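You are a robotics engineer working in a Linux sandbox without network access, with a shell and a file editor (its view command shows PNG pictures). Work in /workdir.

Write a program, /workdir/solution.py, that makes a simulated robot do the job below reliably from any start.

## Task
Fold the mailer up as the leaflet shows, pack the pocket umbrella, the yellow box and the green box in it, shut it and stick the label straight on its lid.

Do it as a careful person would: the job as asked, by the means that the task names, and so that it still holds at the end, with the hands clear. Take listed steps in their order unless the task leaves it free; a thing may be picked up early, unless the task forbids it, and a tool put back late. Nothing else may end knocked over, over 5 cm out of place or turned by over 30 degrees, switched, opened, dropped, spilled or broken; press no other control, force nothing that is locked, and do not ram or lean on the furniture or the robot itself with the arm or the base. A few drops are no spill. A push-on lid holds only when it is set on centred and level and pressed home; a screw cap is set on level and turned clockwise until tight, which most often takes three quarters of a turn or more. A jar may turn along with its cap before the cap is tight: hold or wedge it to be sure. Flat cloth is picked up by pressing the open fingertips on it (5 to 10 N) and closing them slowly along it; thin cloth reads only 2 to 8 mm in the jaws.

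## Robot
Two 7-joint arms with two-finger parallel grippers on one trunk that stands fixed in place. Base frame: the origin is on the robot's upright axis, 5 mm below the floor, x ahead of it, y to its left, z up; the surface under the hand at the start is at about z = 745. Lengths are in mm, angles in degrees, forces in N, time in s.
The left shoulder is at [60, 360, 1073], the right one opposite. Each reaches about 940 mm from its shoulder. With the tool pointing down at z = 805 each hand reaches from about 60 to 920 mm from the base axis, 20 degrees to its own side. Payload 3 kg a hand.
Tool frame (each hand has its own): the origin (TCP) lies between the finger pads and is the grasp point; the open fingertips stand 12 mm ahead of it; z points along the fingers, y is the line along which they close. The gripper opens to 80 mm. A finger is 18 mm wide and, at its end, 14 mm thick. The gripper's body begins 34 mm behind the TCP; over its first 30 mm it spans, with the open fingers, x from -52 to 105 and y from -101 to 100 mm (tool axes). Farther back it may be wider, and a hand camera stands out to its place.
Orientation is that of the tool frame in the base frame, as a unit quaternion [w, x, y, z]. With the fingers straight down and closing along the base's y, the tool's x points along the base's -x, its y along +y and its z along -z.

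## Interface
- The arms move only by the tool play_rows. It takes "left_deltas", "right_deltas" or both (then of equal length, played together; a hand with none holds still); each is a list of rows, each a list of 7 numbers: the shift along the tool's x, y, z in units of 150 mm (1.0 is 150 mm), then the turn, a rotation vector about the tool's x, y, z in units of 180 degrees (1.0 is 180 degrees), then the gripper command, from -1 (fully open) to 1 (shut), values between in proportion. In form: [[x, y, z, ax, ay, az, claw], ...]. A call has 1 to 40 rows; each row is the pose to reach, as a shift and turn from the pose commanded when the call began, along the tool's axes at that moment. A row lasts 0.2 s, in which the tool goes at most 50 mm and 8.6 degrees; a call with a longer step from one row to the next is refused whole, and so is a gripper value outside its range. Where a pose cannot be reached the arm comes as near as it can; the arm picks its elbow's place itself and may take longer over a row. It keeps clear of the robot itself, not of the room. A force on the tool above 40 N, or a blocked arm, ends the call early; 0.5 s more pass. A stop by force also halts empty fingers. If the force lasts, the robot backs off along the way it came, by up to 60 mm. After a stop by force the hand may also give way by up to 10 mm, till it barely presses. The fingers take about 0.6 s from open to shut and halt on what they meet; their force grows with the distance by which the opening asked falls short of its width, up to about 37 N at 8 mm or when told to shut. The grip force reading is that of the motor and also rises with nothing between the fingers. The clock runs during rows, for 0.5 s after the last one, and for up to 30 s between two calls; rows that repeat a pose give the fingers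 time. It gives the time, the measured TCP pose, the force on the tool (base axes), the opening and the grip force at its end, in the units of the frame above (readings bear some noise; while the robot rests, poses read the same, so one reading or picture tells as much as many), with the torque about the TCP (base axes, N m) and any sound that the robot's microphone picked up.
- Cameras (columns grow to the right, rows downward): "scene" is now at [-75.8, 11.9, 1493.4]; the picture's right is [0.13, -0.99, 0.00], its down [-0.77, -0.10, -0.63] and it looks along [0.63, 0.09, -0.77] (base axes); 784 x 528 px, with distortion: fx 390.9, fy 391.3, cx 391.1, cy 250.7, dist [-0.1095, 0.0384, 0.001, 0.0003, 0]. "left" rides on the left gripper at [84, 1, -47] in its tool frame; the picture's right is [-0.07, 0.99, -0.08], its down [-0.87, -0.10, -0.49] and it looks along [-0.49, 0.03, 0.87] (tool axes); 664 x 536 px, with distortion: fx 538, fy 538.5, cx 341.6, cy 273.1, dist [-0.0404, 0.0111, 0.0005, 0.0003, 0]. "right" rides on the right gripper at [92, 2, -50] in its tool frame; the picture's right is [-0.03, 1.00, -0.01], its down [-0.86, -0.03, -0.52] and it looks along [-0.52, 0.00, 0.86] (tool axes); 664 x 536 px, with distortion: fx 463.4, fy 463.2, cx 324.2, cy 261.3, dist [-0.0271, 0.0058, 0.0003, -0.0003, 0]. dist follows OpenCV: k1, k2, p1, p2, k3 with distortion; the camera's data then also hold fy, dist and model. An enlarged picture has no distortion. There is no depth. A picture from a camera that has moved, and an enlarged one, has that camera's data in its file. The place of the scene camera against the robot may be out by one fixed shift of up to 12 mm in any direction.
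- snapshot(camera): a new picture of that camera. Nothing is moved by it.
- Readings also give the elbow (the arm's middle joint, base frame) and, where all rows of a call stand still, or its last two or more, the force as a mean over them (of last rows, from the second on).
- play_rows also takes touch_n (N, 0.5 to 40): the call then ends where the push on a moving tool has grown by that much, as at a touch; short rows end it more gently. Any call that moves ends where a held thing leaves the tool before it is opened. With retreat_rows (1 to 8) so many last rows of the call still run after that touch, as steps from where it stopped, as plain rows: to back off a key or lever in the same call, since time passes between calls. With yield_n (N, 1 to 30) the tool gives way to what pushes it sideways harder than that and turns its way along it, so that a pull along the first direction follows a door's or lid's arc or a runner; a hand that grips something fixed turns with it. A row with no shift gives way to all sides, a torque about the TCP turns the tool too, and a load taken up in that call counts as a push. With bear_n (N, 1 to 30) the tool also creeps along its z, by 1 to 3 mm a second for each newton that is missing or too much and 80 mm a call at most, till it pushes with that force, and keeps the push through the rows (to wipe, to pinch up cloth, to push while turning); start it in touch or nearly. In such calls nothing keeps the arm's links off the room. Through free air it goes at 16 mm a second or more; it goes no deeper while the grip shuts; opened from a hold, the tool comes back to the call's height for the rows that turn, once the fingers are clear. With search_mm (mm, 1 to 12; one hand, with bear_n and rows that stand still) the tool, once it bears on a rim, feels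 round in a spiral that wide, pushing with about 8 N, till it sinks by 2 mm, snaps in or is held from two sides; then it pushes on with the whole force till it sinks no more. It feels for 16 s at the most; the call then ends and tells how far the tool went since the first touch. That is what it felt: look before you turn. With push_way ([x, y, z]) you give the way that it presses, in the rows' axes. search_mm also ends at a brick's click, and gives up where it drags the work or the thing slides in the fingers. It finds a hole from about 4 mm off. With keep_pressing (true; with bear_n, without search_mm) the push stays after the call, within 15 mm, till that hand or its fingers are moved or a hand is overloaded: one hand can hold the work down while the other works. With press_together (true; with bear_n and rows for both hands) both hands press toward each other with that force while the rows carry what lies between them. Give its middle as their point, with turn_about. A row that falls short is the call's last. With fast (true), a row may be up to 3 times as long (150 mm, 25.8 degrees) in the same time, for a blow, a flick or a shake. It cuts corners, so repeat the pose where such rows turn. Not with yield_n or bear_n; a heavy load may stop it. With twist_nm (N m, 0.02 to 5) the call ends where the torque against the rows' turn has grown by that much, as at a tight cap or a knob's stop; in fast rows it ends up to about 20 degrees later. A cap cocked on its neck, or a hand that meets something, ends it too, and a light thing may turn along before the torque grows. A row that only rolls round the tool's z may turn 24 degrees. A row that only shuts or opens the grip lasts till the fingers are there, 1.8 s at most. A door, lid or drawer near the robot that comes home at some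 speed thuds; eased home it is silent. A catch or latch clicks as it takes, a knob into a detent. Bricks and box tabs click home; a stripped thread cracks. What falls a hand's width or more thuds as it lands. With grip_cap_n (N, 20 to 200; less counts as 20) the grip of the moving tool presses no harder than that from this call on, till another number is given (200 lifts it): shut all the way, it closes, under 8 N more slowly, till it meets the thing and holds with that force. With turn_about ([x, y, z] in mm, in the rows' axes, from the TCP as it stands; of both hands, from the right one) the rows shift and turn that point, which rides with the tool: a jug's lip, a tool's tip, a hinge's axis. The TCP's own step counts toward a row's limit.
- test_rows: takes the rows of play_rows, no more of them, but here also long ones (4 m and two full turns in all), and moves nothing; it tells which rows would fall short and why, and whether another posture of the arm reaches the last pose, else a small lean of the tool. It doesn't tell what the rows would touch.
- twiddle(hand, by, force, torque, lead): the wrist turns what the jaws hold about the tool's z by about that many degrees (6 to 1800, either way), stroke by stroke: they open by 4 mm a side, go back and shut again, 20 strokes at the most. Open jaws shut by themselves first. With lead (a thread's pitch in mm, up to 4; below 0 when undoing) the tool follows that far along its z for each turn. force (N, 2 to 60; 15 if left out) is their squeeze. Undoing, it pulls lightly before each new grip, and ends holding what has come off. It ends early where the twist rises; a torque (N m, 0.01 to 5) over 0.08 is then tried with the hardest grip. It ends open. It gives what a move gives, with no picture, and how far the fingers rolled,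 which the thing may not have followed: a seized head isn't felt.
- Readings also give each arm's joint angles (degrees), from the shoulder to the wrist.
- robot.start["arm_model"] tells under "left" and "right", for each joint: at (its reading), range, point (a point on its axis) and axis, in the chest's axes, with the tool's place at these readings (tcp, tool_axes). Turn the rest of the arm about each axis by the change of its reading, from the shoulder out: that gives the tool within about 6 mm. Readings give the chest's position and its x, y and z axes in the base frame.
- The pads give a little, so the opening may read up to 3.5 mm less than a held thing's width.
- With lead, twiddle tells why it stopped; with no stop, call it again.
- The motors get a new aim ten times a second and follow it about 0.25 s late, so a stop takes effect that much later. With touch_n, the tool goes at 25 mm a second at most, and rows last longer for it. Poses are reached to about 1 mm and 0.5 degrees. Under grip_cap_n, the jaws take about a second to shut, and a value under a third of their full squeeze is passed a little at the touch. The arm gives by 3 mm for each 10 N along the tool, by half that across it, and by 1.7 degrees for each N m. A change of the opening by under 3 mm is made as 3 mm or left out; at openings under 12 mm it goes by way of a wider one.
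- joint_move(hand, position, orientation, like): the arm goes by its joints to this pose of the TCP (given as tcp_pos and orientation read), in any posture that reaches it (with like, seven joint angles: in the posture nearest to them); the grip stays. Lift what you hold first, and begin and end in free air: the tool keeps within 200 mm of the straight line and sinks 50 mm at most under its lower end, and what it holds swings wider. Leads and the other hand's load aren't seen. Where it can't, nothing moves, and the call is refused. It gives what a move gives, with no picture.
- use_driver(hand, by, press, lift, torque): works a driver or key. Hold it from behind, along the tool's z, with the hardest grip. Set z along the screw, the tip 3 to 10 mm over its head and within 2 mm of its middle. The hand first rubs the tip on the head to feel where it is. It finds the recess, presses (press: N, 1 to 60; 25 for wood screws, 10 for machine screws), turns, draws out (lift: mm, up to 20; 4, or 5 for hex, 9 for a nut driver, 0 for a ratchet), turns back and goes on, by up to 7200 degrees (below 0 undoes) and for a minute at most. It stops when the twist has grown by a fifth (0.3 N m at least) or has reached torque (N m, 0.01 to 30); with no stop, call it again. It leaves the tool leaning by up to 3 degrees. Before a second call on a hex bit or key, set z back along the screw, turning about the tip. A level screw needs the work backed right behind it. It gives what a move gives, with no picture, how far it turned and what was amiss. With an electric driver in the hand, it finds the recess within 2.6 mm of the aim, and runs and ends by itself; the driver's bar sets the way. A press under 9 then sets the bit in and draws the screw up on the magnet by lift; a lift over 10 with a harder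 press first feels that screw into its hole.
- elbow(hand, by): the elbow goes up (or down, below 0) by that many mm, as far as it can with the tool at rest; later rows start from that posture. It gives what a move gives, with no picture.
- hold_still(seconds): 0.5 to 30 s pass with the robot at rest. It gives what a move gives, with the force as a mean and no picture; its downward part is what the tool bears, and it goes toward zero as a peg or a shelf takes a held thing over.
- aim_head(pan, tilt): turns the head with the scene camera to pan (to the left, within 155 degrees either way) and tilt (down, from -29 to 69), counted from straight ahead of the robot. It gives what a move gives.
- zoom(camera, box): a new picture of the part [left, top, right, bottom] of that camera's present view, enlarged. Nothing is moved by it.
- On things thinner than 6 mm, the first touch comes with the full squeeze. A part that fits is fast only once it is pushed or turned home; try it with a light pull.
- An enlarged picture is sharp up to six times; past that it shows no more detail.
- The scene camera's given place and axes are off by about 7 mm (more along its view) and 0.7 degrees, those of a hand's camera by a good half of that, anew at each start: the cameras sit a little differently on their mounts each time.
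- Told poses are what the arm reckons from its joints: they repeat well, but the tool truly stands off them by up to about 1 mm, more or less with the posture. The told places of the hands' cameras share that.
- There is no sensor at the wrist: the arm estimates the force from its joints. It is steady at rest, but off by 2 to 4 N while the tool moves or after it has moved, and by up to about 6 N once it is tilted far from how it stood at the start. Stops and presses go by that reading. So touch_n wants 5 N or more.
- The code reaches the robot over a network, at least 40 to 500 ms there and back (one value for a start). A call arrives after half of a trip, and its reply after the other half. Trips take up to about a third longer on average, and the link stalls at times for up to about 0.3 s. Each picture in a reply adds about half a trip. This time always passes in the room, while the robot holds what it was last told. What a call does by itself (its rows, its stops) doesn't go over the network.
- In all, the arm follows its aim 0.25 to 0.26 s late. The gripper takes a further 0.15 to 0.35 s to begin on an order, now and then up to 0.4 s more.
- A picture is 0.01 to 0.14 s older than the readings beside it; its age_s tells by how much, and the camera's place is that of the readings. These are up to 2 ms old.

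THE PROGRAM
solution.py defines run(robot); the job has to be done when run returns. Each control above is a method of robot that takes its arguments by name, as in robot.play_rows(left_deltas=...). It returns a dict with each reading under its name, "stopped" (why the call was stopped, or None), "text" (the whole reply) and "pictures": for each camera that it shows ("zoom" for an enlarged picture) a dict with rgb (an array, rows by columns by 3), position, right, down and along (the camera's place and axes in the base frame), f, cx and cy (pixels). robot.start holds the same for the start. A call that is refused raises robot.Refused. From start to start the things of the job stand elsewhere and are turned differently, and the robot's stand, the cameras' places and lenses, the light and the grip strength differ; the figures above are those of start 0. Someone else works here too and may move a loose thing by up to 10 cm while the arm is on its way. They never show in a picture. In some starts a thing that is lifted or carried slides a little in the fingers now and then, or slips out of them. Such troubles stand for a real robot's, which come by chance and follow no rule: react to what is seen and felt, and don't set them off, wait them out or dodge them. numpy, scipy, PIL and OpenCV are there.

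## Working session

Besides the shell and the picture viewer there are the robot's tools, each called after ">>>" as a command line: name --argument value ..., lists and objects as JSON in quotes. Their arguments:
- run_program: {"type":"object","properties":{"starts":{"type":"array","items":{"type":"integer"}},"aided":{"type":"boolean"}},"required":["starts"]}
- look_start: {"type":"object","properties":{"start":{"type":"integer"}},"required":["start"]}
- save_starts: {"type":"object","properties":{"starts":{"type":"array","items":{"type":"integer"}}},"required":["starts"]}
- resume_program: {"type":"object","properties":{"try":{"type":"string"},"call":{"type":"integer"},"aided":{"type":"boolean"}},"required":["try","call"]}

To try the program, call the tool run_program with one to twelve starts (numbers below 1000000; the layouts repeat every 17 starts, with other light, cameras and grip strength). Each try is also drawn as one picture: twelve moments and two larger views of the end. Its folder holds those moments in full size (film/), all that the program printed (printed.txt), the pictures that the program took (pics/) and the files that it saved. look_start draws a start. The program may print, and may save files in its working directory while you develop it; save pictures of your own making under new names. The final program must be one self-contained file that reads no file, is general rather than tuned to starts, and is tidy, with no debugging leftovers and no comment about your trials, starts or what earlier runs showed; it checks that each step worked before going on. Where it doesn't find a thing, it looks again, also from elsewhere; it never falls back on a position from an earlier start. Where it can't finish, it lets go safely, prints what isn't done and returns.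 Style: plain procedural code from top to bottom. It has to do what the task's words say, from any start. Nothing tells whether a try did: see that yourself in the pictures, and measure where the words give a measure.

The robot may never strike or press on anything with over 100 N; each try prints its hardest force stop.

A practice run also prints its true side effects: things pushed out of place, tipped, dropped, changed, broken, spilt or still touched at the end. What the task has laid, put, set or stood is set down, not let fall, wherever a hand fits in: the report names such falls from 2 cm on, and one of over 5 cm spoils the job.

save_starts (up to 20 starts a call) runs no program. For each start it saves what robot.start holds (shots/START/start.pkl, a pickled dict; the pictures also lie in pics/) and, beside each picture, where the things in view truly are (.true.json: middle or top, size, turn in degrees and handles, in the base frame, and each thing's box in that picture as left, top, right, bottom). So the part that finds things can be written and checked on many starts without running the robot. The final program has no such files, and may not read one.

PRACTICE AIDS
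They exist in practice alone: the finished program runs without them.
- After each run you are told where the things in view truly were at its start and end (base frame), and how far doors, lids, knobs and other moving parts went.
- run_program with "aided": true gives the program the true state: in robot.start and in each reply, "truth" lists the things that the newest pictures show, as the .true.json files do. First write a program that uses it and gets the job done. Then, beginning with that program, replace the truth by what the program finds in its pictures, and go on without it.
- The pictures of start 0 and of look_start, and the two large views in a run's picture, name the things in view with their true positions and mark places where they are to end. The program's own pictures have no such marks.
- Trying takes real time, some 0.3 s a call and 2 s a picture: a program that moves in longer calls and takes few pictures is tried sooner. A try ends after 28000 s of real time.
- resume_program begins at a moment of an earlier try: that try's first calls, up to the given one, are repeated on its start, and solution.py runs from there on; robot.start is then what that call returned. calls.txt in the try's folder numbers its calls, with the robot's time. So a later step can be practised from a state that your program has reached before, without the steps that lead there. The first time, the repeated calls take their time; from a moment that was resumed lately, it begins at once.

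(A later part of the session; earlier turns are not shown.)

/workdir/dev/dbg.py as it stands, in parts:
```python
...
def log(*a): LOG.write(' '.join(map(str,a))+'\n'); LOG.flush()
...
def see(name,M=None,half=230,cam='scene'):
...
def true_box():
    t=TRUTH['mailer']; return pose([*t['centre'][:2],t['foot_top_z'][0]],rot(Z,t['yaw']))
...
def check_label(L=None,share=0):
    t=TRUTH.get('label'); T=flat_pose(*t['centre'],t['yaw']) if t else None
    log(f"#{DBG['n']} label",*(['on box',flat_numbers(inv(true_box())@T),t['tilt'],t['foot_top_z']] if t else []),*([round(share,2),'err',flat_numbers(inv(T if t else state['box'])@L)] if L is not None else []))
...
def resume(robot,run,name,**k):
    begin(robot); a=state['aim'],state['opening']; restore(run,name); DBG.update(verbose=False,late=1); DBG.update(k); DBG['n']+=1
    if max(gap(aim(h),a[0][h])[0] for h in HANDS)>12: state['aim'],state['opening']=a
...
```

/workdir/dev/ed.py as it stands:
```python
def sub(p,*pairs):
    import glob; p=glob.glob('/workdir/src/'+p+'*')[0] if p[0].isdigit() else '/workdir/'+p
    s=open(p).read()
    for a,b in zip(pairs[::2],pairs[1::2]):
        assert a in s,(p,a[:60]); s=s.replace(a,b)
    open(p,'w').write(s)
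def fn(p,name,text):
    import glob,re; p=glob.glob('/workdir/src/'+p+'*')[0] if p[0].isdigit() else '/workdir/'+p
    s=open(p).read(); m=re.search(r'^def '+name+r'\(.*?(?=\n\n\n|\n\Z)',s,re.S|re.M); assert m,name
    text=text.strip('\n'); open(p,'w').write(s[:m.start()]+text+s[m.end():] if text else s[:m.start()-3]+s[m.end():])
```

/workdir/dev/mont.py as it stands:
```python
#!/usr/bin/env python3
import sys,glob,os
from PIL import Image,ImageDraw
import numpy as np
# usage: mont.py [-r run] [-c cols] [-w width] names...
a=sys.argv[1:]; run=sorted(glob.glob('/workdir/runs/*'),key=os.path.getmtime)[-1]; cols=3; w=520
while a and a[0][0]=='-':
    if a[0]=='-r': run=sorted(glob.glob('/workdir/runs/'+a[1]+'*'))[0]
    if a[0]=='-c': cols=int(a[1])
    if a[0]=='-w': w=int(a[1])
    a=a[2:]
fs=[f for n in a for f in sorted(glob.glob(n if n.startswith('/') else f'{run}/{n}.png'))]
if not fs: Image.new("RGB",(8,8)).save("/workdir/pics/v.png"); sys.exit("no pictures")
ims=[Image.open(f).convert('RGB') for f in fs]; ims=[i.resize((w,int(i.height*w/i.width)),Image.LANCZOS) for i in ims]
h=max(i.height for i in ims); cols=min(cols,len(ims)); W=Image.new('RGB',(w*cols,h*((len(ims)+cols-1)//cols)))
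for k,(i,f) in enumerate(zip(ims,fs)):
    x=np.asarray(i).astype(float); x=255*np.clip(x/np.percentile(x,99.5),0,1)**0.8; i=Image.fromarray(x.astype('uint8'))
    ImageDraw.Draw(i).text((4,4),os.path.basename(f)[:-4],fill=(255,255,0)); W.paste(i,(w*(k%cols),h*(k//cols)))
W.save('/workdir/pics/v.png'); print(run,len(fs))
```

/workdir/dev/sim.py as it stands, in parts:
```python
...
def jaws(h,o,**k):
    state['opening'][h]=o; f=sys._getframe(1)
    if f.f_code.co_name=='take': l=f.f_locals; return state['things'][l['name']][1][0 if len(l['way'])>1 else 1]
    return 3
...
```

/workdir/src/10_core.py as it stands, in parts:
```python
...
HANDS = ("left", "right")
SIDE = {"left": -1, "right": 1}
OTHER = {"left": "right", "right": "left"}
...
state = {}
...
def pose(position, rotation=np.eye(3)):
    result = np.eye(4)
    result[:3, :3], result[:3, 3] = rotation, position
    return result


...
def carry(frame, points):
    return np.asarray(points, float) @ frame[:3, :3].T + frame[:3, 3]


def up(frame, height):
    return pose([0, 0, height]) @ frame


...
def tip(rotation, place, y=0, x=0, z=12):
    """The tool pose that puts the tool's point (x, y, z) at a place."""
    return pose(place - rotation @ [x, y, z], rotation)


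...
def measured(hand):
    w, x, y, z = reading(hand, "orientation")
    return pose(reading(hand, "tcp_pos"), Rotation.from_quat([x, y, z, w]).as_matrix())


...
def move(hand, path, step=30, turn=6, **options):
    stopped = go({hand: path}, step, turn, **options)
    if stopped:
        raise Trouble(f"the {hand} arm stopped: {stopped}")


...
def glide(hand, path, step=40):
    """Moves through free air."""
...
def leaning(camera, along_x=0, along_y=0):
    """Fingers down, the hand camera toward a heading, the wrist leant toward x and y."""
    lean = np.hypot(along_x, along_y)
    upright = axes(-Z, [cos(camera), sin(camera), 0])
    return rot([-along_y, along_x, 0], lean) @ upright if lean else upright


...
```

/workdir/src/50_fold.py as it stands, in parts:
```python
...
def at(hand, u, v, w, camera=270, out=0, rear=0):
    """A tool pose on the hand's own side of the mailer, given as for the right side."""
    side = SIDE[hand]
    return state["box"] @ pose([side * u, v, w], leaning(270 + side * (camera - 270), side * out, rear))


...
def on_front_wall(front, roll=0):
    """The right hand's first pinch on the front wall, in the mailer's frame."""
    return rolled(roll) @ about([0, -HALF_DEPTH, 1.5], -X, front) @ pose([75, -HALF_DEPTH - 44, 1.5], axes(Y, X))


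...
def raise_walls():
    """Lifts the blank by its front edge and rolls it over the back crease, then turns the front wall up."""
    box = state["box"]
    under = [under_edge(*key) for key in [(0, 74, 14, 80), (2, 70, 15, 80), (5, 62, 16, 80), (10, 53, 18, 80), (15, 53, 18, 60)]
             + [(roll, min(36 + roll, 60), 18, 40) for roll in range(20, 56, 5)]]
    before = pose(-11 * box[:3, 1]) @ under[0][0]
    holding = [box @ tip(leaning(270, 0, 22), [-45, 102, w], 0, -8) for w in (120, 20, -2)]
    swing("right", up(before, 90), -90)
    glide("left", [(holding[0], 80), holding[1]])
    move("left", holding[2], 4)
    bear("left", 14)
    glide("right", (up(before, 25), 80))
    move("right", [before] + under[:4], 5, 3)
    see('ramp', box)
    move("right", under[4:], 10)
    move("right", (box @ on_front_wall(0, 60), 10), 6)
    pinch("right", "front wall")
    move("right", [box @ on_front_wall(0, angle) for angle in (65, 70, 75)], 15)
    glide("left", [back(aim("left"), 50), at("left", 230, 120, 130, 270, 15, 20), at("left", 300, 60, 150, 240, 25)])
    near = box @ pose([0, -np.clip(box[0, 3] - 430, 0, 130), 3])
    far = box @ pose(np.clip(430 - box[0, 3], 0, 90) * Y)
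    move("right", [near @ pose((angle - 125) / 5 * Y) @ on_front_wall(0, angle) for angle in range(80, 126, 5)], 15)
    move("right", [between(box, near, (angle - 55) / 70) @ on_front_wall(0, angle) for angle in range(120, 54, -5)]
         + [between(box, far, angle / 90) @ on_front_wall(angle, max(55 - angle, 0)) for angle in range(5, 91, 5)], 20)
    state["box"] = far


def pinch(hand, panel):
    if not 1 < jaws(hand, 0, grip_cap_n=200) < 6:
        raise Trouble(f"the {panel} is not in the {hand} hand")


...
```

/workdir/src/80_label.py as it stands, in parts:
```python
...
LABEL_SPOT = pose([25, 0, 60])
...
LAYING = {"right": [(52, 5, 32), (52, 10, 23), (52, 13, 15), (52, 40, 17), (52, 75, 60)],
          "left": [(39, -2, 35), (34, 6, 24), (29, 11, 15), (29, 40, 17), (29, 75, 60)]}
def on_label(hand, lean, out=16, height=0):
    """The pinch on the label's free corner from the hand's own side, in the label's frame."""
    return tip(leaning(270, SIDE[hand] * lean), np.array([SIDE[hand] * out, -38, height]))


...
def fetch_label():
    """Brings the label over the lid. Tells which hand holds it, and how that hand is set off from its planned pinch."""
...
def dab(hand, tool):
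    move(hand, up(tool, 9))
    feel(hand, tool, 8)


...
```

>>> run_program --starts '[106,108,110,112,113,115,102,107]' --aided true

```text
start 106: the program ran to its end; ended at 801 s after 400 calls; force stops 0; side effects: none; picture: runs/123_start106/film.png
truly, at the start (base frame, mm): mailer middle [504.0, 141.0, 744.0], turned -97.0 degrees; pocket umbrella middle [662.0, 352.0, 755.0], turned -125.0 degrees; mailer inside top [508.0, 140.0, 745.0], turned -97.0 degrees; yellow box middle [433.0, -137.0, 753.0], turned 158.0 degrees; green box middle [441.0, 425.0, 754.0], turned -64.0 degrees; label middle [566.0, -255.0, 817.0], turned -107.0 degrees; mailer right inner wall middle [481.0, -55.0, 744.0], turned to 0.0 degrees (shut 90.0, open 0.0); mailer right wall top middle [485.0, -23.0, 744.0], turned to 0.0 degrees (shut 90.0, open 0.0); mailer right outer wall middle [489.0, 9.0, 744.0], turned to 0.0 degrees (shut 90.0, open 0.0); mailer left front ear middle [431.0, 277.0, 744.0], turned to -0.0 degrees (shut 90.0, open 0.0); mailer left wall top middle [524.0, 304.0, 744.0], turned to 0.0 degrees (shut 90.0, open 0.0); mailer left inner wall middle [527.0, 336.0, 744.0], turned to 0.0 degrees (shut 90.0, open 0.0); mailer left outer wall middle [520.0, 272.0, 744.0], turned to -0.0 degrees (shut 90.0, open 0.0); mailer right back ear middle [578.0, 4.0, 744.0], turned to 0.0 degrees (shut 90.0, open 0.0); mailer right front ear middle [401.0, 25.0, 744.0], turned to -0.0 degrees (shut 90.0, open 0.0); mailer left back ear middle [608.0, 257.0, 744.0], turned to 0.0 degrees (shut 90.0, open 0.0)
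truly, at the end (base frame, mm): label middle [524.0, 53.0, 801.0], turned -93.0 degrees; mailer left wall top middle [527.0, 176.0, 802.0], turned to 90.3 degrees (shut 90.0, open 0.0); label feeder middle [602.0, -266.0, 780.0], turned -107.0 degrees; mailer left outer wall middle [527.0, 179.0, 773.0], turned to 89.5 degrees (shut 90.0, open 0.0); mailer left inner wall middle [527.0, 172.0, 773.0], turned to 89.0 degrees (shut 90.0, open 0.0)
truly, parts that move: mailer right inner wall turns from 90 (shut) to 0 (open) degrees: 0 at the start, 0 to 109.5 on the way, 91 at the end; mailer right wall top turns from 90 (shut) to 0 (open) degrees: 0 at the start, 0 to 99.4 on the way, 88.3 at the end; mailer right outer wall turns from 90 (shut) to 0 (open) degrees: 0 at the start, -0.3 to 90.5 on the way, 89.5 at the end; mailer left front ear turns from 90 (shut) to 0 (open) degrees: -0 at the start, -0 to 159.5 on the way, 89.5 at the end; mailer left wall top turns from 90 (shut) to 0 (open) degrees: 0 at the start, 0 to 99.2 on the way, 90.3 at the end; mailer left inner wall turns from 90 (shut) to 0 (open) degrees: 0 at the start, 0 to 107.5 on the way, 89 at the end; mailer left outer wall turns from 90 (shut) to 0 (open) degrees: -0 at the start, -0 to 90.5 on the way, 89.5 at the end; mailer right back ear turns from 90 (shut) to 0 (open) degrees: 0 at the start, 0 to 155.2 on the way, 89.5 at the end

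start 108: the program ran to its end; ended at 896 s after 441 calls; force stops 1, the hardest at 40 N; side effects: none; picture: runs/123_start108/film.png
truly, at the start (base frame, mm): mailer middle [528.0, -36.0, 751.0], turned -25.0 degrees; pocket umbrella middle [555.0, 336.0, 763.0], turned 100.0 degrees; mailer inside top [530.0, -33.0, 753.0], turned -25.0 degrees; yellow box middle [526.0, -251.0, 761.0], turned -72.0 degrees; green box middle [449.0, 327.0, 761.0], turned -53.0 degrees; label middle [624.0, -331.0, 825.0], turned -70.0 degrees; mailer tuck flap middle [641.0, 203.0, 751.0], turned to -0.0 degrees (shut 90.0, open 0.0); label feeder middle [660.0, -318.0, 787.0], turned -70.0 degrees; mailer left lid wing middle [503.0, 176.0, 751.0], turned to 0.0 degrees (shut 90.0, open 0.0); mailer lid middle [605.0, 126.0, 751.0], turned to -0.0 degrees (shut 90.0, open 0.0); mailer right front ear middle [605.0, -171.0, 751.0], turned to -0.0 degrees (shut 90.0, open 0.0); mailer left back ear middle [451.0, 99.0, 751.0], turned to 0.0 degrees (shut 90.0, open 0.0); mailer right wall top middle [677.0, -107.0, 751.0], turned to 0.0 degrees (shut 90.0, open 0.0); mailer right outer wall middle [648.0, -93.0, 751.0], turned to 0.0 degrees (shut 90.0, open 0.0); mailer right inner wall middle [706.0, -120.0, 751.0], turned to 0.0 degrees (shut 90.0, open 0.0); mailer back wall middle [567.0, 46.0, 751.0], turned to -0.0 degrees (shut 90.0, open 0.0)
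truly, at the end (base frame, mm): label middle [524.0, -18.0, 809.0], turned -93.0 degrees; label feeder middle [660.0, -318.0, 787.0], turned -70.0 degrees
truly, parts that move: mailer tuck flap turns from 90 (shut) to 0 (open) degrees: -0 at the start, -0.7 to 114.6 on the way, 88 at the end; mailer left lid wing turns from 90 (shut) to 0 (open) degrees: 0 at the start, -0.7 to 119.6 on the way, 88.9 at the end; mailer lid turns from 90 (shut) to 0 (open) degrees: -0 at the start, -26.9 to 91.5 on the way, 91.5 at the end; mailer right front ear turns from 90 (shut) to 0 (open) degrees: -0 at the start, -0 to 157.7 on the way, 89.5 at the end; mailer left back ear turns from 90 (shut) to 0 (open) degrees: 0 at the start, 0 to 157 on the way, 89.5 at the end; mailer right wall top turns from 90 (shut) to 0 (open) degrees: 0 at the start, 0 to 99.3 on the way, 88.5 at the end; mailer right outer wall turns from 90 (shut) to 0 (open) degrees: 0 at the start, 0 to 90.5 on the way, 89.5 at the end; mailer right inner wall turns from 90 (shut) to 0 (open) degrees: 0 at the start, 0 to 109.9 on the way, 90.8 at the end

start 110: the program ran to its end; ended at 775 s after 383 calls; force stops 0; side effects: um label is still touched; picture: runs/123_start110/film.png
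truly, at the start (base frame, mm): mailer middle [424.0, -41.0, 732.0], turned -76.0 degrees; pocket umbrella middle [516.0, 371.0, 743.0], turned 130.0 degrees; mailer inside top [428.0, -40.0, 734.0], turned -76.0 degrees; yellow box middle [290.0, 270.0, 741.0], turned -67.0 degrees; green box middle [353.0, -289.0, 742.0], turned 146.0 degrees; label middle [626.0, -342.0, 806.0], turned -96.0 degrees; label feeder middle [664.0, -346.0, 768.0], turned -96.0 degrees; mailer right inner wall middle [473.0, -232.0, 732.0], turned to 0.0 degrees (shut 90.0, open 0.0); mailer right wall top middle [465.0, -201.0, 732.0], turned to 0.0 degrees (shut 90.0, open 0.0); mailer right outer wall middle [457.0, -170.0, 732.0], turned to 0.0 degrees (shut 90.0, open 0.0); mailer right back ear middle [542.0, -143.0, 732.0], turned to 0.0 degrees (shut 90.0, open 0.0); mailer left lid wing middle [572.0, 113.0, 732.0], turned to 0.0 degrees (shut 90.0, open 0.0); mailer right front ear middle [369.0, -186.0, 732.0], turned to -0.0 degrees (shut 90.0, open 0.0); mailer right lid wing middle [627.0, -107.0, 732.0], turned to 0.0 degrees (shut 90.0, open 0.0); mailer left back ear middle [480.0, 104.0, 732.0], turned to 0.0 degrees (shut 90.0, open 0.0); mailer tuck flap middle [681.0, 24.0, 732.0], turned to -0.0 degrees (shut 90.0, open 0.0)
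truly, at the end (base frame, mm): mailer middle [515.0, 2.0, 732.0], turned -91.0 degrees; label middle [395.0, -431.0, 1044.0], turned 63.0 degrees; mailer lid middle [516.0, 2.0, 788.0], turned to 91.2 degrees (shut 90.0, open 0.0); mailer left wall top middle [516.0, 102.0, 790.0], turned to 89.3 degrees (shut 90.0, open 0.0); mailer right wall top middle [515.0, -98.0, 790.0], turned to 90.5 degrees (shut 90.0, open 0.0); mailer back wall middle [576.0, 1.0, 761.0], turned to 91.0 degrees (shut 90.0, open 0.0); mailer tuck flap middle [457.0, 2.0, 760.0], turned to 88.3 degrees (shut 90.0, open 0.0); mailer front wall middle [454.0, 2.0, 761.0], turned to 89.3 degrees (shut 90.0, open 0.0); mailer left lid wing middle [516.0, 94.0, 766.0], turned to 88.9 degrees (shut 90.0, open 0.0); mailer right lid wing middle [515.0, -91.0, 766.0], turned to 88.9 degrees (shut 90.0, open 0.0); mailer left inner wall middle [516.0, 98.0, 762.0], turned to 90.0 degrees (shut 90.0, open 0.0); mailer right inner wall middle [515.0, -95.0, 762.0], turned to 88.8 degrees (shut 90.0, open 0.0); mailer left outer wall middle [516.0, 105.0, 761.0], turned to 89.5 degrees (shut 90.0, open 0.0); mailer right outer wall middle [514.0, -102.0, 761.0], turned to 89.5 degrees (shut 90.0, open 0.0); mailer right front ear middle [480.0, -98.0, 760.0], turned to 89.5 degrees (shut 90.0, open 0.0); leaflet middle [825.0, -39.0, 863.0], turned -82.0 degrees
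truly, parts that move: mailer right inner wall turns from 90 (shut) to 0 (open) degrees: 0 at the start, 0 to 107.5 on the way, 88.8 at the end; mailer right wall top turns from 90 (shut) to 0 (open) degrees: 0 at the start, 0 to 99.2 on the way, 90.5 at the end; mailer right outer wall turns from 90 (shut) to 0 (open) degrees: 0 at the start, -0.1 to 90.5 on the way, 89.5 at the end; mailer right back ear turns from 90 (shut) to 0 (open) degrees: 0 at the start, 0 to 154.9 on the way, 89.5 at the end; mailer left lid wing turns from 90 (shut) to 0 (open) degrees: 0 at the start, -0.8 to 119.9 on the way, 88.9 at the end; mailer right front ear turns from 90 (shut) to 0 (open) degrees: -0 at the start, -0 to 161.2 on the way, 89.5 at the end; mailer right lid wing turns from 90 (shut) to 0 (open) degrees: 0 at the start, 0 to 120.2 on the way, 88.9 at the end; mailer left back ear turns from 90 (shut) to 0 (open) degrees: 0 at the start, 0 to 156.8 on the way, 89.5 at the end

start 112: the program ran to its end; ended at 867 s after 408 calls; force stops 0; side effects: none; picture: runs/123_start112/film.png
truly, at the start (base frame, mm): mailer middle [406.0, 46.0, 748.0], turned -75.0 degrees; pocket umbrella middle [410.0, 414.0, 760.0], turned -107.0 degrees; mailer inside top [410.0, 47.0, 750.0], turned -75.0 degrees; yellow box middle [516.0, 348.0, 758.0], turned 144.0 degrees; green box middle [302.0, -269.0, 759.0], turned -22.0 degrees; label middle [381.0, -331.0, 822.0], turned -113.0 degrees; mailer left lid wing middle [550.0, 204.0, 748.0], turned to 0.0 degrees (shut 90.0, open 0.0); mailer left back ear middle [458.0, 193.0, 748.0], turned to 0.0 degrees (shut 90.0, open 0.0); mailer right inner wall middle [458.0, -143.0, 748.0], turned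 to 0.0 degrees (shut 90.0, open 0.0); mailer right wall top middle [450.0, -113.0, 748.0], turned to 0.0 degrees (shut 90.0, open 0.0); label feeder middle [416.0, -346.0, 784.0], turned -113.0 degrees; mailer right outer wall middle [441.0, -81.0, 748.0], turned to 0.0 degrees (shut 90.0, open 0.0); mailer left inner wall middle [354.0, 236.0, 748.0], turned to 0.0 degrees (shut 90.0, open 0.0); mailer right back ear middle [526.0, -53.0, 748.0], turned to 0.0 degrees (shut 90.0, open 0.0); mailer left wall top middle [362.0, 205.0, 748.0], turned to 0.0 degrees (shut 90.0, open 0.0); mailer left outer wall middle [371.0, 174.0, 748.0], turned to 0.0 degrees (shut 90.0, open 0.0)
truly, at the end (base frame, mm): label middle [527.0, -32.0, 806.0], turned -86.0 degrees; label feeder middle [416.0, -346.0, 784.0], turned -113.0 degrees
truly, parts that move: mailer left lid wing turns from 90 (shut) to 0 (open) degrees: 0 at the start, -0.3 to 119.5 on the way, 88.9 at the end; mailer left back ear turns from 90 (shut) to 0 (open) degrees: 0 at the start, 0 to 160.8 on the way, 89.5 at the end; mailer right inner wall turns from 90 (shut) to 0 (open) degrees: 0 at the start, 0 to 107 on the way, 89.4 at the end; mailer right wall top turns from 90 (shut) to 0 (open) degrees: 0 at the start, 0 to 99.3 on the way, 89.9 at the end; mailer right outer wall turns from 90 (shut) to 0 (open) degrees: 0 at the start, -0.3 to 90.5 on the way, 89.5 at the end; mailer left inner wall turns from 90 (shut) to 0 (open) degrees: 0 at the start, 0 to 107.9 on the way, 90.6 at the end; mailer right back ear turns from 90 (shut) to 0 (open) degrees: 0 at the start, 0 to 157.5 on the way, 89.5 at the end; mailer left wall top turns from 90 (shut) to 0 (open) degrees: 0 at the start, 0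 to 99.2 on the way, 88.7 at the end

start 113: the program ran to its end; ended at 904 s after 425 calls; force stops 0; side effects: none; picture: runs/123_start113/film.png
truly, at the start (base frame, mm): mailer middle [467.0, 166.0, 743.0], turned -2.0 degrees; pocket umbrella middle [528.0, 591.0, 754.0], turned 119.0 degrees; mailer inside top [467.0, 170.0, 744.0], turned -2.0 degrees; green box middle [323.0, -83.0, 753.0], turned -81.0 degrees; label middle [490.0, -182.0, 816.0], turned -85.0 degrees; label feeder middle [527.0, -179.0, 779.0], turned -85.0 degrees; mailer front wall middle [464.0, 76.0, 743.0], turned to 0.0 degrees (shut 90.0, open 0.0); mailer right front ear middle [591.0, 73.0, 743.0], turned to -0.0 degrees (shut 90.0, open 0.0); mailer tuck flap middle [476.0, 431.0, 743.0], turned to -0.0 degrees (shut 90.0, open 0.0); mailer right outer wall middle [600.0, 162.0, 743.0], turned to 0.0 degrees (shut 90.0, open 0.0); mailer left lid wing middle [360.0, 351.0, 743.0], turned to 0.0 degrees (shut 90.0, open 0.0); mailer left front ear middle [337.0, 81.0, 743.0], turned to -0.0 degrees (shut 90.0, open 0.0); mailer lid middle [473.0, 346.0, 743.0], turned to -0.0 degrees (shut 90.0, open 0.0); mailer right wall top middle [632.0, 161.0, 743.0], turned to 0.0 degrees (shut 90.0, open 0.0); mailer right inner wall middle [664.0, 160.0, 743.0], turned to 0.0 degrees (shut 90.0, open 0.0); mailer left outer wall middle [335.0, 171.0, 743.0], turned to 0.0 degrees (shut 90.0, open 0.0)
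truly, at the end (base frame, mm): label middle [491.0, 121.0, 800.0], turned -93.0 degrees; mailer left wall top middle [495.0, 246.0, 801.0], turned to 90.6 degrees (shut 90.0, open 0.0); mailer left outer wall middle [495.0, 250.0, 772.0], turned to 89.5 degrees (shut 90.0, open 0.0); mailer left inner wall middle [495.0, 243.0, 772.0], turned to 88.7 degrees (shut 90.0, open 0.0); mailer lid middle [493.0, 146.0, 798.0], turned to 91.5 degrees (shut 90.0, open 0.0); label feeder middle [527.0, -179.0, 779.0], turned -85.0 degrees; mailer front wall middle [430.0, 148.0, 771.0], turned to 89.4 degrees (shut 90.0, open 0.0); mailer tuck flap middle [433.0, 148.0, 770.0], turned to 88.0 degrees (shut 90.0, open 0.0)
truly, parts that move: mailer front wall turns from 90 (shut) to 0 (open) degrees: 0 at the start, 0 to 90.1 on the way, 89.4 at the end; mailer right front ear turns from 90 (shut) to 0 (open) degrees: -0 at the start, -0 to 158.1 on the way, 89.5 at the end; mailer tuck flap turns from 90 (shut) to 0 (open) degrees: -0 at the start, -0.4 to 114.2 on the way, 88 at the end; mailer right outer wall turns from 90 (shut) to 0 (open) degrees: 0 at the start, -0.1 to 90.5 on the way, 89.5 at the end; mailer left lid wing turns from 90 (shut) to 0 (open) degrees: 0 at the start, -0.4 to 119.7 on the way, 88.9 at the end; mailer left front ear turns from 90 (shut) to 0 (open) degrees: -0 at the start, -0 to 157 on the way, 89.5 at the end; mailer lid turns from 90 (shut) to 0 (open) degrees: -0 at the start, -52.3 to 91.5 on the way, 91.5 at the end; mailer right wall top turns from 90 (shut) to 0 (open) degrees: 0 at the start, 0 to 99.3 on the way, 88.2 at the end

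start 115: the program ran to its end; ended at 231 s after 101 calls; force stops 1, the hardest at 49 N; side effects: um box front is still touched; picture: runs/123_start115/film.png
truly, at the start (base frame, mm): mailer middle [637.0, -44.0, 739.0], turned 141.0 degrees; pocket umbrella middle [770.0, 370.0, 750.0], turned 63.0 degrees; mailer inside top [634.0, -47.0, 741.0], turned 141.0 degrees; yellow box middle [581.0, -418.0, 748.0], turned 56.0 degrees; green box middle [634.0, 238.0, 750.0], turned -59.0 degrees; label middle [756.0, -347.0, 813.0], turned -80.0 degrees; mailer right front ear middle [594.0, 105.0, 739.0], turned to -0.0 degrees (shut 90.0, open 0.0); mailer left lid wing middle [612.0, -256.0, 739.0], turned to 0.0 degrees (shut 90.0, open 0.0); mailer tuck flap middle [471.0, -250.0, 739.0], turned to -0.0 degrees (shut 90.0, open 0.0); label feeder middle [793.0, -340.0, 775.0], turned -80.0 degrees; mailer lid middle [524.0, -184.0, 739.0], turned to -0.0 degrees (shut 90.0, open 0.0); mailer right wall top middle [508.0, 59.0, 739.0], turned to 0.0 degrees (shut 90.0, open 0.0); mailer right inner wall middle [484.0, 79.0, 739.0], turned to 0.0 degrees (shut 90.0, open 0.0); mailer left back ear middle [680.0, -193.0, 739.0], turned to 0.0 degrees (shut 90.0, open 0.0); mailer right outer wall middle [533.0, 39.0, 739.0], turned to 0.0 degrees (shut 90.0, open 0.0); mailer front wall middle [693.0, 26.0, 739.0], turned to 0.0 degrees (shut 90.0, open 0.0)
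truly, at the end (base frame, mm): mailer middle [591.0, 71.0, 805.0], turned -91.0 degrees; pocket umbrella middle [770.0, 370.0, 750.0], turned 63.0 degrees; mailer inside top [594.0, 71.0, 801.0], turned -91.0 degrees; yellow box middle [581.0, -418.0, 748.0], turned 56.0 degrees; green box middle [621.0, 395.0, 750.0], turned -58.0 degrees; mailer right front ear middle [551.0, -56.0, 883.0], turned to 0.0 degrees (shut 90.0, open 0.0); mailer front wall middle [552.0, 71.0, 885.0], turned to -13.8 degrees (shut 90.0, open 0.0); mailer right outer wall middle [589.0, -61.0, 803.0], turned to -1.3 degrees (shut 90.0, open 0.0); mailer left inner wall middle [594.0, 268.0, 806.0], turned to 0.0 degrees (shut 90.0, open 0.0); mailer right wall top middle [588.0, -94.0, 803.0], turned to 0.0 degrees (shut 90.0, open 0.0); mailer right inner wall middle [587.0, -125.0, 802.0], turned to 0.0 degrees (shut 90.0, open 0.0); mailer left wall top middle [593.0, 236.0, 806.0], turned to 0.0 degrees (shut 90.0, open 0.0); mailer right back ear middle [640.0, -56.0, 746.0], turned to 1.3 degrees (shut 90.0, open 0.0); mailer left front ear middle [554.0, 198.0, 885.0], turned to 0.0 degrees (shut 90.0, open 0.0); mailer left outer wall middle [593.0, 204.0, 806.0], turned to 0.1 degrees (shut 90.0, open 0.0); mailer back wall middle [643.0, 71.0, 746.0], turned to 65.8 degrees (shut 90.0, open 0.0)
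truly, parts that move: mailer right front ear turns from 90 (shut) to 0 (open) degrees: -0 at the start, -0 to -0 on the way, 0 at the end; mailer left lid wing turns from 90 (shut) to 0 (open) degrees: 0 at the start, 0 to 0.1 on the way, 0.1 at the end; mailer tuck flap turns from 90 (shut) to 0 (open) degrees: -0 at the start, -0 to -0 on the way, 0 at the end; mailer lid turns from 90 (shut) to 0 (open) degrees: -0 at the start, -0 to 3 on the way, 0.6 at the end; mailer right wall top turns from 90 (shut) to 0 (open) degrees: 0 at the start, 0 to 0 on the way, 0 at the end; mailer right inner wall turns from 90 (shut) to 0 (open) degrees: 0 at the start, 0 to 0 on the way, 0 at the end; mailer left back ear turns from 90 (shut) to 0 (open) degrees: 0 at the start, 0 to 0 on the way, 0 at the end; mailer right outer wall turns from 90 (shut) to 0 (open) degrees: 0 at the start, -1.3 to 0.1 on the way, -1.3 at the end

start 102: the program ran to its end; ended at 850 s after 418 calls; force stops 0; side effects: none; picture: runs/123_start102/film.png
truly, at the start (base frame, mm): mailer middle [448.0, 7.0, 746.0], turned -98.0 degrees; pocket umbrella middle [624.0, 366.0, 758.0], turned 28.0 degrees; mailer inside top [452.0, 7.0, 748.0], turned -98.0 degrees; yellow box middle [503.0, -313.0, 757.0], turned -140.0 degrees; green box middle [476.0, 403.0, 757.0], turned 157.0 degrees; label middle [656.0, -280.0, 820.0], turned -130.0 degrees; mailer right back ear middle [520.0, -131.0, 746.0], turned to 0.0 degrees (shut 90.0, open 0.0); mailer right inner wall middle [422.0, -188.0, 746.0], turned to 0.0 degrees (shut 90.0, open 0.0); mailer right wall top middle [426.0, -156.0, 746.0], turned to 0.0 degrees (shut 90.0, open 0.0); label feeder middle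 [685.0, -305.0, 782.0], turned -130.0 degrees; mailer right lid wing middle [612.0, -129.0, 746.0], turned to 0.0 degrees (shut 90.0, open 0.0); mailer right outer wall middle [430.0, -124.0, 746.0], turned to 0.0 degrees (shut 90.0, open 0.0); mailer left inner wall middle [474.0, 202.0, 746.0], turned to 0.0 degrees (shut 90.0, open 0.0); mailer back wall middle [538.0, -5.0, 746.0], turned to -0.0 degrees (shut 90.0, open 0.0); mailer right front ear middle [343.0, -107.0, 746.0], turned to -0.0 degrees (shut 90.0, open 0.0); mailer left wall top middle [469.0, 171.0, 746.0], turned to 0.0 degrees (shut 90.0, open 0.0)
truly, at the end (base frame, mm): label middle [512.0, -4.0, 804.0], turned -91.0 degrees; mailer left wall top middle [508.0, 123.0, 805.0], turned to 89.4 degrees (shut 90.0, open 0.0); label feeder middle [685.0, -305.0, 782.0], turned -130.0 degrees
truly, parts that move: mailer right back ear turns from 90 (shut) to 0 (open) degrees: 0 at the start, 0 to 154.4 on the way, 89.5 at the end; mailer right inner wall turns from 90 (shut) to 0 (open) degrees: 0 at the start, 0 to 108.1 on the way, 90 at the end; mailer right wall top turns from 90 (shut) to 0 (open) degrees: 0 at the start, 0 to 99.3 on the way, 89.3 at the end; mailer right lid wing turns from 90 (shut) to 0 (open) degrees: 0 at the start, 0 to 120 on the way, 88.9 at the end; mailer right outer wall turns from 90 (shut) to 0 (open) degrees: 0 at the start, -0.1 to 90.5 on the way, 89.5 at the end; mailer left inner wall turns from 90 (shut) to 0 (open) degrees: 0 at the start, 0 to 110 on the way, 89.9 at the end; mailer back wall turns from 90 (shut) to 0 (open) degrees: -0 at the start, -0 to 91.3 on the way, 90.7 at the end; mailer right front ear turns from 90 (shut) to 0 (open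) degrees: -0 at the start, -0 to 158.4 on the way, 89.5 at the end

start 107: the program ran to its end; ended at 284 s after 138 calls; force stops 1, the hardest at 48 N; side effects: um box front is still touched; picture: runs/123_start107/film.png
truly, at the start (base frame, mm): mailer middle [593.0, 94.0, 734.0], turned 141.0 degrees; pocket umbrella middle [637.0, 312.0, 746.0], turned -77.0 degrees; mailer inside top [590.0, 91.0, 736.0], turned 141.0 degrees; yellow box middle [490.0, 294.0, 744.0], turned -143.0 degrees; green box middle [586.0, -468.0, 746.0], turned -23.0 degrees; label middle [758.0, -387.0, 808.0], turned -116.0 degrees; mailer right front ear middle [549.0, 243.0, 734.0], turned to -0.0 degrees (shut 90.0, open 0.0); mailer right outer wall middle [489.0, 177.0, 734.0], turned to 0.0 degrees (shut 90.0, open 0.0); mailer right wall top middle [464.0, 198.0, 734.0], turned to 0.0 degrees (shut 90.0, open 0.0); mailer right inner wall middle [439.0, 218.0, 734.0], turned to 0.0 degrees (shut 90.0, open 0.0); mailer front wall middle [649.0, 164.0, 734.0], turned to 0.0 degrees (shut 90.0, open 0.0); mailer left lid wing middle [567.0, -118.0, 734.0], turned to 0.0 degrees (shut 90.0, open 0.0); mailer tuck flap middle [427.0, -112.0, 734.0], turned to -0.0 degrees (shut 90.0, open 0.0); mailer lid middle [480.0, -46.0, 734.0], turned to -0.0 degrees (shut 90.0, open 0.0); mailer right back ear middle [438.0, 104.0, 734.0], turned to 0.0 degrees (shut 90.0, open 0.0); mailer left back ear middle [636.0, -55.0, 734.0], turned to 0.0 degrees (shut 90.0, open 0.0)
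truly, at the end (base frame, mm): mailer middle [536.0, 71.0, 800.0], turned -89.0 degrees; pocket umbrella middle [710.0, 379.0, 746.0], turned -77.0 degrees; mailer inside top [539.0, 71.0, 797.0], turned -89.0 degrees; yellow box middle [484.0, 438.0, 744.0], turned -143.0 degrees; green box middle [597.0, -533.0, 746.0], turned -27.0 degrees; mailer right front ear middle [499.0, -57.0, 879.0], turned to 0.0 degrees (shut 90.0, open 0.0); mailer front wall middle [496.0, 71.0, 880.0], turned to -7.1 degrees (shut 90.0, open 0.0); mailer right outer wall middle [539.0, -61.0, 800.0], turned to -0.9 degrees (shut 90.0, open 0.0); mailer left inner wall middle [532.0, 268.0, 799.0], turned to 0.0 degrees (shut 90.0, open 0.0); mailer right wall top middle [539.0, -93.0, 799.0], turned to 0.0 degrees (shut 90.0, open 0.0); mailer left wall top middle [533.0, 236.0, 799.0], turned to 0.0 degrees (shut 90.0, open 0.0); mailer right inner wall middle [539.0, -125.0, 799.0], turned to 0.0 degrees (shut 90.0, open 0.0); mailer left front ear middle [494.0, 198.0, 879.0], turned to 0.2 degrees (shut 90.0, open 0.0); mailer left outer wall middle [534.0, 204.0, 800.0], turned to -0.5 degrees (shut 90.0, open 0.0); mailer right back ear middle [592.0, -55.0, 743.0], turned to 0.5 degrees (shut 90.0, open 0.0); mailer back wall middle [591.0, 72.0, 742.0], turned to 62.6 degrees (shut 90.0, open 0.0)
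truly, parts that move: mailer right front ear turns from 90 (shut) to 0 (open) degrees: -0 at the start, -0 to -0 on the way, 0 at the end; mailer right outer wall turns from 90 (shut) to 0 (open) degrees: 0 at the start, -0.9 to 0.8 on the way, -0.9 at the end; mailer right wall top turns from 90 (shut) to 0 (open) degrees: 0 at the start, 0 to 0 on the way, 0 at the end; mailer right inner wall turns from 90 (shut) to 0 (open) degrees: 0 at the start, 0 to 0 on the way, 0 at the end; mailer front wall turns from 90 (shut) to 0 (open) degrees: 0 at the start, -7.1 to 8.6 on the way, -7.1 at the end; mailer left lid wing turns from 90 (shut) to 0 (open) degrees: 0 at the start, 0 to 0.1 on the way, 0.1 at the end; mailer tuck flap turns from 90 (shut) to 0 (open) degrees: -0 at the start, -0 to -0 on the way, 0 at the end; mailer lid turns from 90 (shut) to 0 (open) degrees: -0 at the start, -0 to 2 on the way, 0.6 at the end
```

```bash
cd /workdir && T=22 W=200 dev/lg | grep -v "label on box\|^held\|blank \|cal "
```

```text
/workdir/runs/123_start102
[98 turn_blank] [112 raise_walls] [137 fold_all_ears] insp 0.65 [-0.4  4.5  1.2] [0.2 1.8 0.2] [47, 33]
insp 0.59 [ 1.4  4.9 -0.1] [ 0.6  3.2 -0.1] [46]
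insp 0.22 [0. 0. 0.] [ 0.6 -0.7  0. ] [87]
[181 fold_right_side] insp 0.56 [ 5.4  3.9 -1.2] [ 1.   1.3 -0.2] [88, 32]
[218 fold_left_side]   items pocket [ 1.2 23.1 16. ] y1 t0 yellow [-46.1 -26.6  15. ] y0 t0 green  [ 45.  -28.4  15. ] y0 t0
[418 press_label] 
/workdir/runs/123_start106
[85 turn_blank] [98 raise_walls] [123 fold_all_ears] insp 0.66 [-0.6  1.9  0.2] [-1.5  0.9  0.2] [47, 33]
insp 0.56 [ 1.   2.6 -0.5] [-1.5  1.4 -0.5] [46]
insp 0.31 [0. 0. 0.] [-0.7 -0.   0. ] [89]
[168 fold_right_side] insp 0.49 [ 2.9  2.8 -1.2] [-0.4  0.3 -0.2] [88, 32]
[202 fold_left_side]   items pocket [-1.8 23.  16. ] y2 t0 yellow [-47.2 -24.7  14. ] y0 t0 green  [ 44.1 -30.5  15. ] y0 t0
[279 pack] #341 locate [522.  77. -92.] 0.5 err [-0.8  0.4  0.5 -0.1]
[400 press_label] 
/workdir/runs/123_start107
[38 survey] again green box
[121 turn_blank]  #136 raise_walls r e[120.8  32.7] F[1 3 0] g2.3[ 27  13  11 133 -76  22  16] stopped in row 15 (right hand): force at 48 N (the 
EXC Trouble('the right arm stopped: stopped in row 15 (right hand): the force on the tool passed its limit at 48 N (the readings are from after the stop); the commanded pose is now the measured one') 
#138 pic 02exc f=-7.1 ('at', [2, 20, -1], 65)
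/workdir/runs/123_start108
 #93 withdraw l e[168.4  29.2] F[ 0  0 -2] g0.0[  0   6  17 174 -40   4 -26] out of reach ['left hand out of reach, approached as far as the arm can: row 1 (row 1: joint 4 at its end (1 is at the shou
[98 turn_blank] [112 raise_walls] [137 fold_all_ears] insp 0.64 [-0.9  4.4  0.9] [-0.3  2.4 -0.1] [47, 34]
insp 0.54 [ 0.4  2.  -0.1] [-0.9  2.  -0.1] [47]
insp 0.3 [0. 0. 0.] [-0.8  2.  -1. ] [89]
 #169 lock_side r e[1.6 0.5] F[ 1 -2  0] g20.9[ 47  28 -11 128  18  22  20] stopped in row 1 (left hand): force at 40 N (the r 
[181 fold_right_side] insp 0.53 [ 2.5  3.5 -1.1] [-0.4  1.5 -0.1] [87, 32]
[217 fold_left_side]  #238 bring l e[34.9  0.4] F[ 0  0 -2] g31.0[  4  11   9 146  -4  22 -74] stopped in row 13 (left hand): the held thing left 
PRINT Trying again: the left arm stopped: stopped in row 13 (left hand): the held thing left the tool; the commanded
  items pocket [-3.3 24.9 16. ] y4 t0 yellow [-49.5 -29.6  14. ] y-1 t0 green  [ 46.4 -25.6  14. ] y0 t0
[320 pack] #382 locate [521.   6. -91.] 0.52 err [-0.3  0.5  0.5 -0.2]
[441 press_label] 
/workdir/runs/123_start110
[96 turn_blank] [109 raise_walls] [134 fold_all_ears] insp 0.61 [0.4 3.9 0.7] [-0.4  1.5 -0.3] [47, 34]
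insp 0.56 [ 1.2  1.7 -0.5] [-0.2  1.3 -0.5] [49]
insp 0.33 [0. 0. 0.] [-0.2  1.6  0. ] [89]
[178 fold_right_side] insp 0.58 [ 3.7  1.6 -1.1] [ 0.4  0.2 -0.1] [89, 32]
[213 fold_left_side]   items pocket [-0.8 24.  15. ] y-4 t0 yellow [ 48.9 -26.3  13. ] y0 t0 green  [-45.9 -32.6  14. ] y0 t0
EXC Trouble('the label does not lie on the lid') [('run', 1782), ('steps', 1765), ('press_label', 1630), ('label_on_lid', 1624)]
#383 pic 16exc b=91.0 wL=88.9 lid=91.2 wR=88.9 flap=88.3 ('at', [0, 0, -1], 0)
/workdir/runs/123_start112
[83 turn_blank] [99 raise_walls] [124 fold_all_ears] insp 0.62 [-1.3  2.6  0.7] [ 0.7  0.6 -0.3] [52, 32]
insp 0.59 [ 1.2  1.3 -0.4] [ 0.9  0.3 -0.4] [52]
insp 0.42 [-0.  0. -0.] [ 2. -0. -0.] [88]
[168 fold_right_side] insp 0.57 [ 4.7  3.  -1.1] [ 1.5  1.4 -0.1] [88, 33]
[204 fold_left_side]   items pocket [ 0.6 22.  16. ] y-5 t0 yellow [ 51.4 -25.1  14. ] y-1 t0 green  [-44.5 -29.8  15. ] y0 t0
[408 press_label] 
/workdir/runs/123_start113
 #84 withdraw l e[137.2  10.4] F[ 0 -1  2] g0.0[  18   27  -20  133 -163  -32  101] out of reach ['left hand out of reach, approached as far as the arm can: row 1 (row 1: joint 5, 6 at its end (1 is a
[102 turn_blank] [115 raise_walls] [140 fold_all_ears] insp 0.7 [ 2.   1.5 -0.2] [ 1.4  0.3 -0.2] [49, 35]
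insp 0.54 [-0.7  1.6 -0.4] [ 0.7  0.3 -0.4] [49]
insp 0.22 [ 0. -0.  0.] [ 0.3  0.7 -1. ] [89]
[185 fold_right_side] insp 0.48 [ 4.9  1.2 -1.3] [ 0.5  0.1 -0.3] [88, 32]
[219 fold_left_side]   items pocket [-1.9 26.9 16. ] y1 t0 yellow [ 48.1 -30.3  15. ] y-1 t0 green  [-44.1 -25.6  15. ] y-1 t0
[304 pack] #348 locate [490. 145. -92.] 0.54 err [ 1.7 -1.1  0.5  0.1] lid=45/41.2
#366 locate [491. 145. -92.] 0.52 err [ 0.8 -0.9  0.5  0. ]
[425 press_label] 
/workdir/runs/123_start115
[84 turn_blank]  #99 raise_walls r e[118.6  34.8] F[ 1  0 -1] g2.6[ 26  18   9 126 -77  22  15] stopped in row 15 (right hand): force at 49 N (the 
EXC Trouble('the right arm stopped: stopped in row 15 (right hand): the force on the tool passed its limit at 49 N (the readings are from after the stop); the commanded pose is now the measured one') 
#101 pic 01exc f=-13.8 ('at', [0, 19, -1], 68)
```

```bash
cd /workdir && python3 - <<'E'
exec(open('/workdir/dev/ed.py').read())
s=open('src/50_fold.py').read()
a=s.index('    near = box @ pose([0, -np.clip'); b=s.index('\n\n\ndef pinch')
s=s[:a]+'''    near, far = np.clip(430 - box[0, 3], [-130, 0], [0, 90])
    move("right", [box @ pose([0, near + (roll - 125) / 5, 3]) @ on_front_wall(0, roll) for roll in range(80, 126, 5)], 15)
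    move("right", [box @ pose([0, np.interp(roll, [-35, 40, 55, 125], [far, 0, 0, near]), 3 * (roll > 40)])
                   @ on_front_wall(max(55 - roll, 0), max(roll, 0)) for roll in range(120, -36, -5)], 20)
    state["box"] = box @ pose(far * Y)'''+s[b:]
open('src/50_fold.py','w').write(s)
E
grep "label\|held\|cal " runs/123_start1{10,02,13,06,08,12}/log.txt | cut -c10-200; tail -24 runs/123_start110/calls.txt | tr '\n' ';'; python3 dev/mont.py -c 3 -w 520 /workdir/runs/123_start110/*held0.png /workdir/runs/123_start102/*held0.png /workdir/runs/123_start110/*laid0.png
```

```text
start110/log.txt:#29 cal [425. -41. -76.] 0 err [0.1 0.8 0.  0.2]
start110/log.txt:[290 pack] [354 shut] #360 label on box [344. 111.  75.  -6.] 0 [805.0, 806.0] 0.9 err [-0.6  0.6  1.1  0. ]
start110/log.txt:held 0.73 [ 1.9 -0.6  0.   2.2]
start110/log.txt:[379 lay_label] #381 label on box [ 432. -120.  313.  152.] 90 [990.0, 1098.0] 0.12 err [ 410.9   95.1 -253.  -151.8]
start110/log.txt:EXC Trouble('the label does not lie on the lid') [('run', 1782), ('steps', 1765), ('press_label', 1630), ('label_on_lid', 1624)]
start102/log.txt:#29 cal [448.   6. -97.] 0 err [0.6 0.6 0.3 0.5]
start102/log.txt:[295 pack] [359 shut] #365 label on box [303. 148.  75. -40.] 0 [819.0, 821.0] 0.89 err [-0.2  0.1  1.8 -0.2]
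start102/log.txt:held 0.66 [ 0.5 -1.1  0.   2.2]
start102/log.txt:[384 lay_label] #386 label on box [27.  3. 59. -1.] 2 [802.0, 806.0] 1.0 err [-0.4  0.8  1.3 -1. ]
start102/log.txt:#416 label on box [27.  4. 59. -1.] 2 [802.0, 806.0] 1.0 err [-0.2  0.3  1.3 -1. ]
start102/log.txt:[418 press_label] 
start113/log.txt:#29 cal [466. 166.  -2.] 0 err [-0.9 -0.5  0.5 -0.3]
start113/log.txt:[366 shut] #372 label on box [327.9   9.4  75.    7. ] 0 [815.0, 817.0] 0.8 err [-0.1 -4.5  5.4 -0.5]
start113/log.txt:held 0.74 [-1.   4.   0.   2.4]
start113/log.txt:[391 lay_label] #393 label on box [25.  -0.1 59.  -1. ] 2 [798.0, 802.0] 1.0 err [-1.1  0.7  1.5 -1.5]
start113/log.txt:#423 label on box [25.  -0.1 59.  -1. ] 2 [798.0, 802.0] 1.0 err [-1.2  1.   1.5 -1.6]
start113/log.txt:[425 press_label] 
start106/log.txt:#31 cal [505. 141. -97.] 0 err [-0.2  0.7  0.5  0.2]
start106/log.txt:[341 shut] #347 label on box [329.3  55.5  75.  -15. ] 0 [817.0, 818.0] 0.9 err [-0.3 -1.2  1.9 -0.5]
start106/log.txt:held 0.73 [0.9 0.1 0.  1.4]
start106/log.txt:[366 lay_label] #368 label on box [22.9  2.8 59.  -1. ] 2 [799.0, 803.0] 1.0 err [ 0.2  0.1  1.5 -1.3]
start106/log.txt:#398 label on box [22.9  2.8 59.  -1. ] 2 [799.0, 803.0] 1.0 err [ 0.2  1.   1.5 -1.4]
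start106/log.txt:[400 press_label] 
start108/log.txt:#29 cal [529. -36. -25.] 0 err [ 0.7  0.5  0.5 -0.2]
start108/log.txt:[217 fold_left_side]  #238 bring l e[34.9  0.4] F[ 0  0 -2] g31.0[  4  11   9 146  -4  22 -74] stopped in row 13 (left hand): the held thing left 
start108/log.txt:PRINT Trying again: the left arm stopped: stopped in row 13 (left hand): the held thing left the tool; the commanded
start108/log.txt:[382 shut] #388 label on box [335.2 108.9  75.   21. ] 0 [824.0, 826.0] 0.87 err [-0.2  1.   1.8  0.3]
start108/log.txt:held 0.71 [ 0.2 -2.8  0.   1.3]
start108/log.txt:[407 lay_label] #409 label on box [24.   2.4 59.  -2. ] 2 [807.0, 811.0] 1.0 err [-0.4  0.3  1.5 -1.2]
start108/log.txt:#439 label on box [23.9  3.4 59.  -2. ] 2 [807.0, 811.0] 1.0 err [-0.2 -0.2  1.5 -1.3]
start108/log.txt:[441 press_label] 
start112/log.txt:#29 cal [406.  45. -75.] 0 err [0.9 0.3 0.4 0.4]
start112/log.txt:[281 pack] [347 shut] #353 label on box [ 320.8 -153.3   75.   -25. ] 0 [821.0, 823.0] 0.9 err [ 0.4 -0.4  3.  -0. ]
start112/log.txt:held 0.54 [-0.7 -2.2  0.  -3.1]
start112/log.txt:[372 lay_label] #376 label on box [27.1  3.1 59.   1. ] 2 [804.0, 808.0] 1.0 err [ 0.7  0.9  1.4 -0.7]
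start112/log.txt:#406 label on box [26.1  3.1 59.   2. ] 2 [804.0, 808.0] 1.0 err [ 0.5  1.   1.4 -1.8]
start112/log.txt:[408 press_label] 
360 730.5 s snapshot;361 733.5 s play_rows;362 736.3 s play_rows;363 737.7 s play_rows;364 741.1 s play_rows;365 742.9 s play_rows;366 747.0 s play_rows;367 748.9 s joint_move;368 750.7 s play_rows;369 750.8 s snapshot;370 755.5 s play_rows;371 756.7 s play_rows;372 757.7 s play_rows;373 759.9 s play_rows;374 761.1 s play_rows;375 763.3 s play_rows;376 765.9 s play_rows;377 767.1 s play_rows;378 770.7 s joint_move;379 772.4 s play_rows;380 774.0 s play_rows;381 774.1 s snapshot;382 774.5 s snapshot;383 774.7 s zoom;/workdir/runs/123_start108 3
```

View /workdir/pics/v.png

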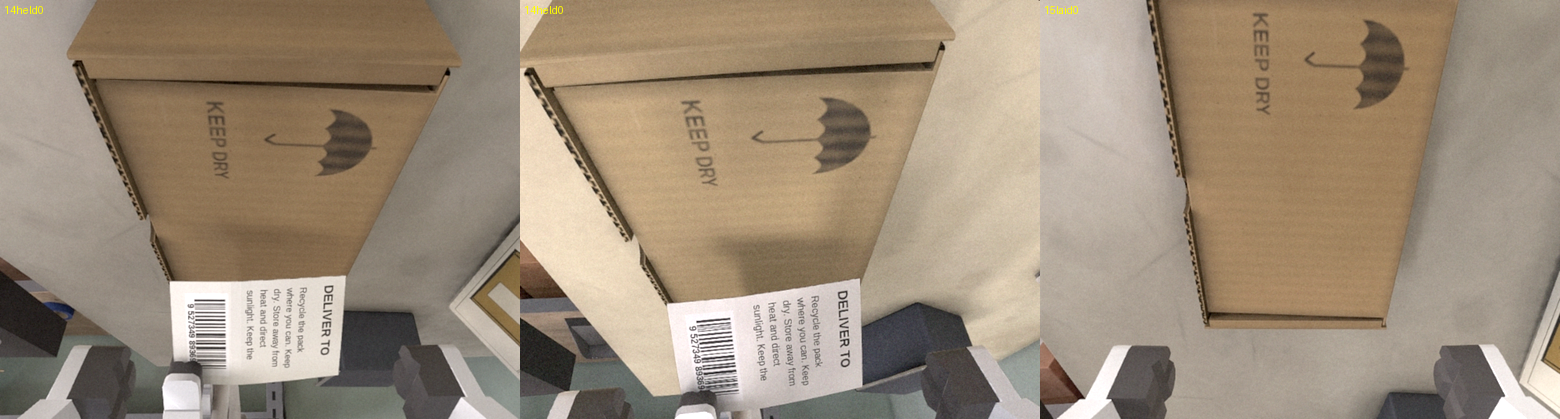

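```bash
cd /workdir && cat > dev/e37.py <<'E'
def run(robot):
    resume(robot,'123_start110','shut',n=354,verbose=True)
    hand, offset = fetch_label()
    other, side, spot = OTHER[hand], SIDE[hand], state["box"] @ LABEL_SPOT
    path = [spot @ on_label(hand, *key) @ offset for key in LAYING[hand]]
    pinning = spot @ tip(leaning(270 - 90 * side, 10 - 32 * side), np.array([-25 * side, 15, 0]), 0, 8)
    def s():
        see('lab',None,130); see('lab',cam=other); check_label(); log(*[carry(inv(true_box())@measured(h),[0,0,12]) for h in HANDS])
    move(hand, path[:3], 3); s()
    glide(other, (up(pinning, 30), 0))
    dab(other, pinning); s()
    jaws(hand, 10); s()
    move(hand, path[3], 4); s()
    glide(hand, [path[4], at(hand, 230, -60, 170)]); s()
E
dev/mk e37
```

```text
(no output)
```

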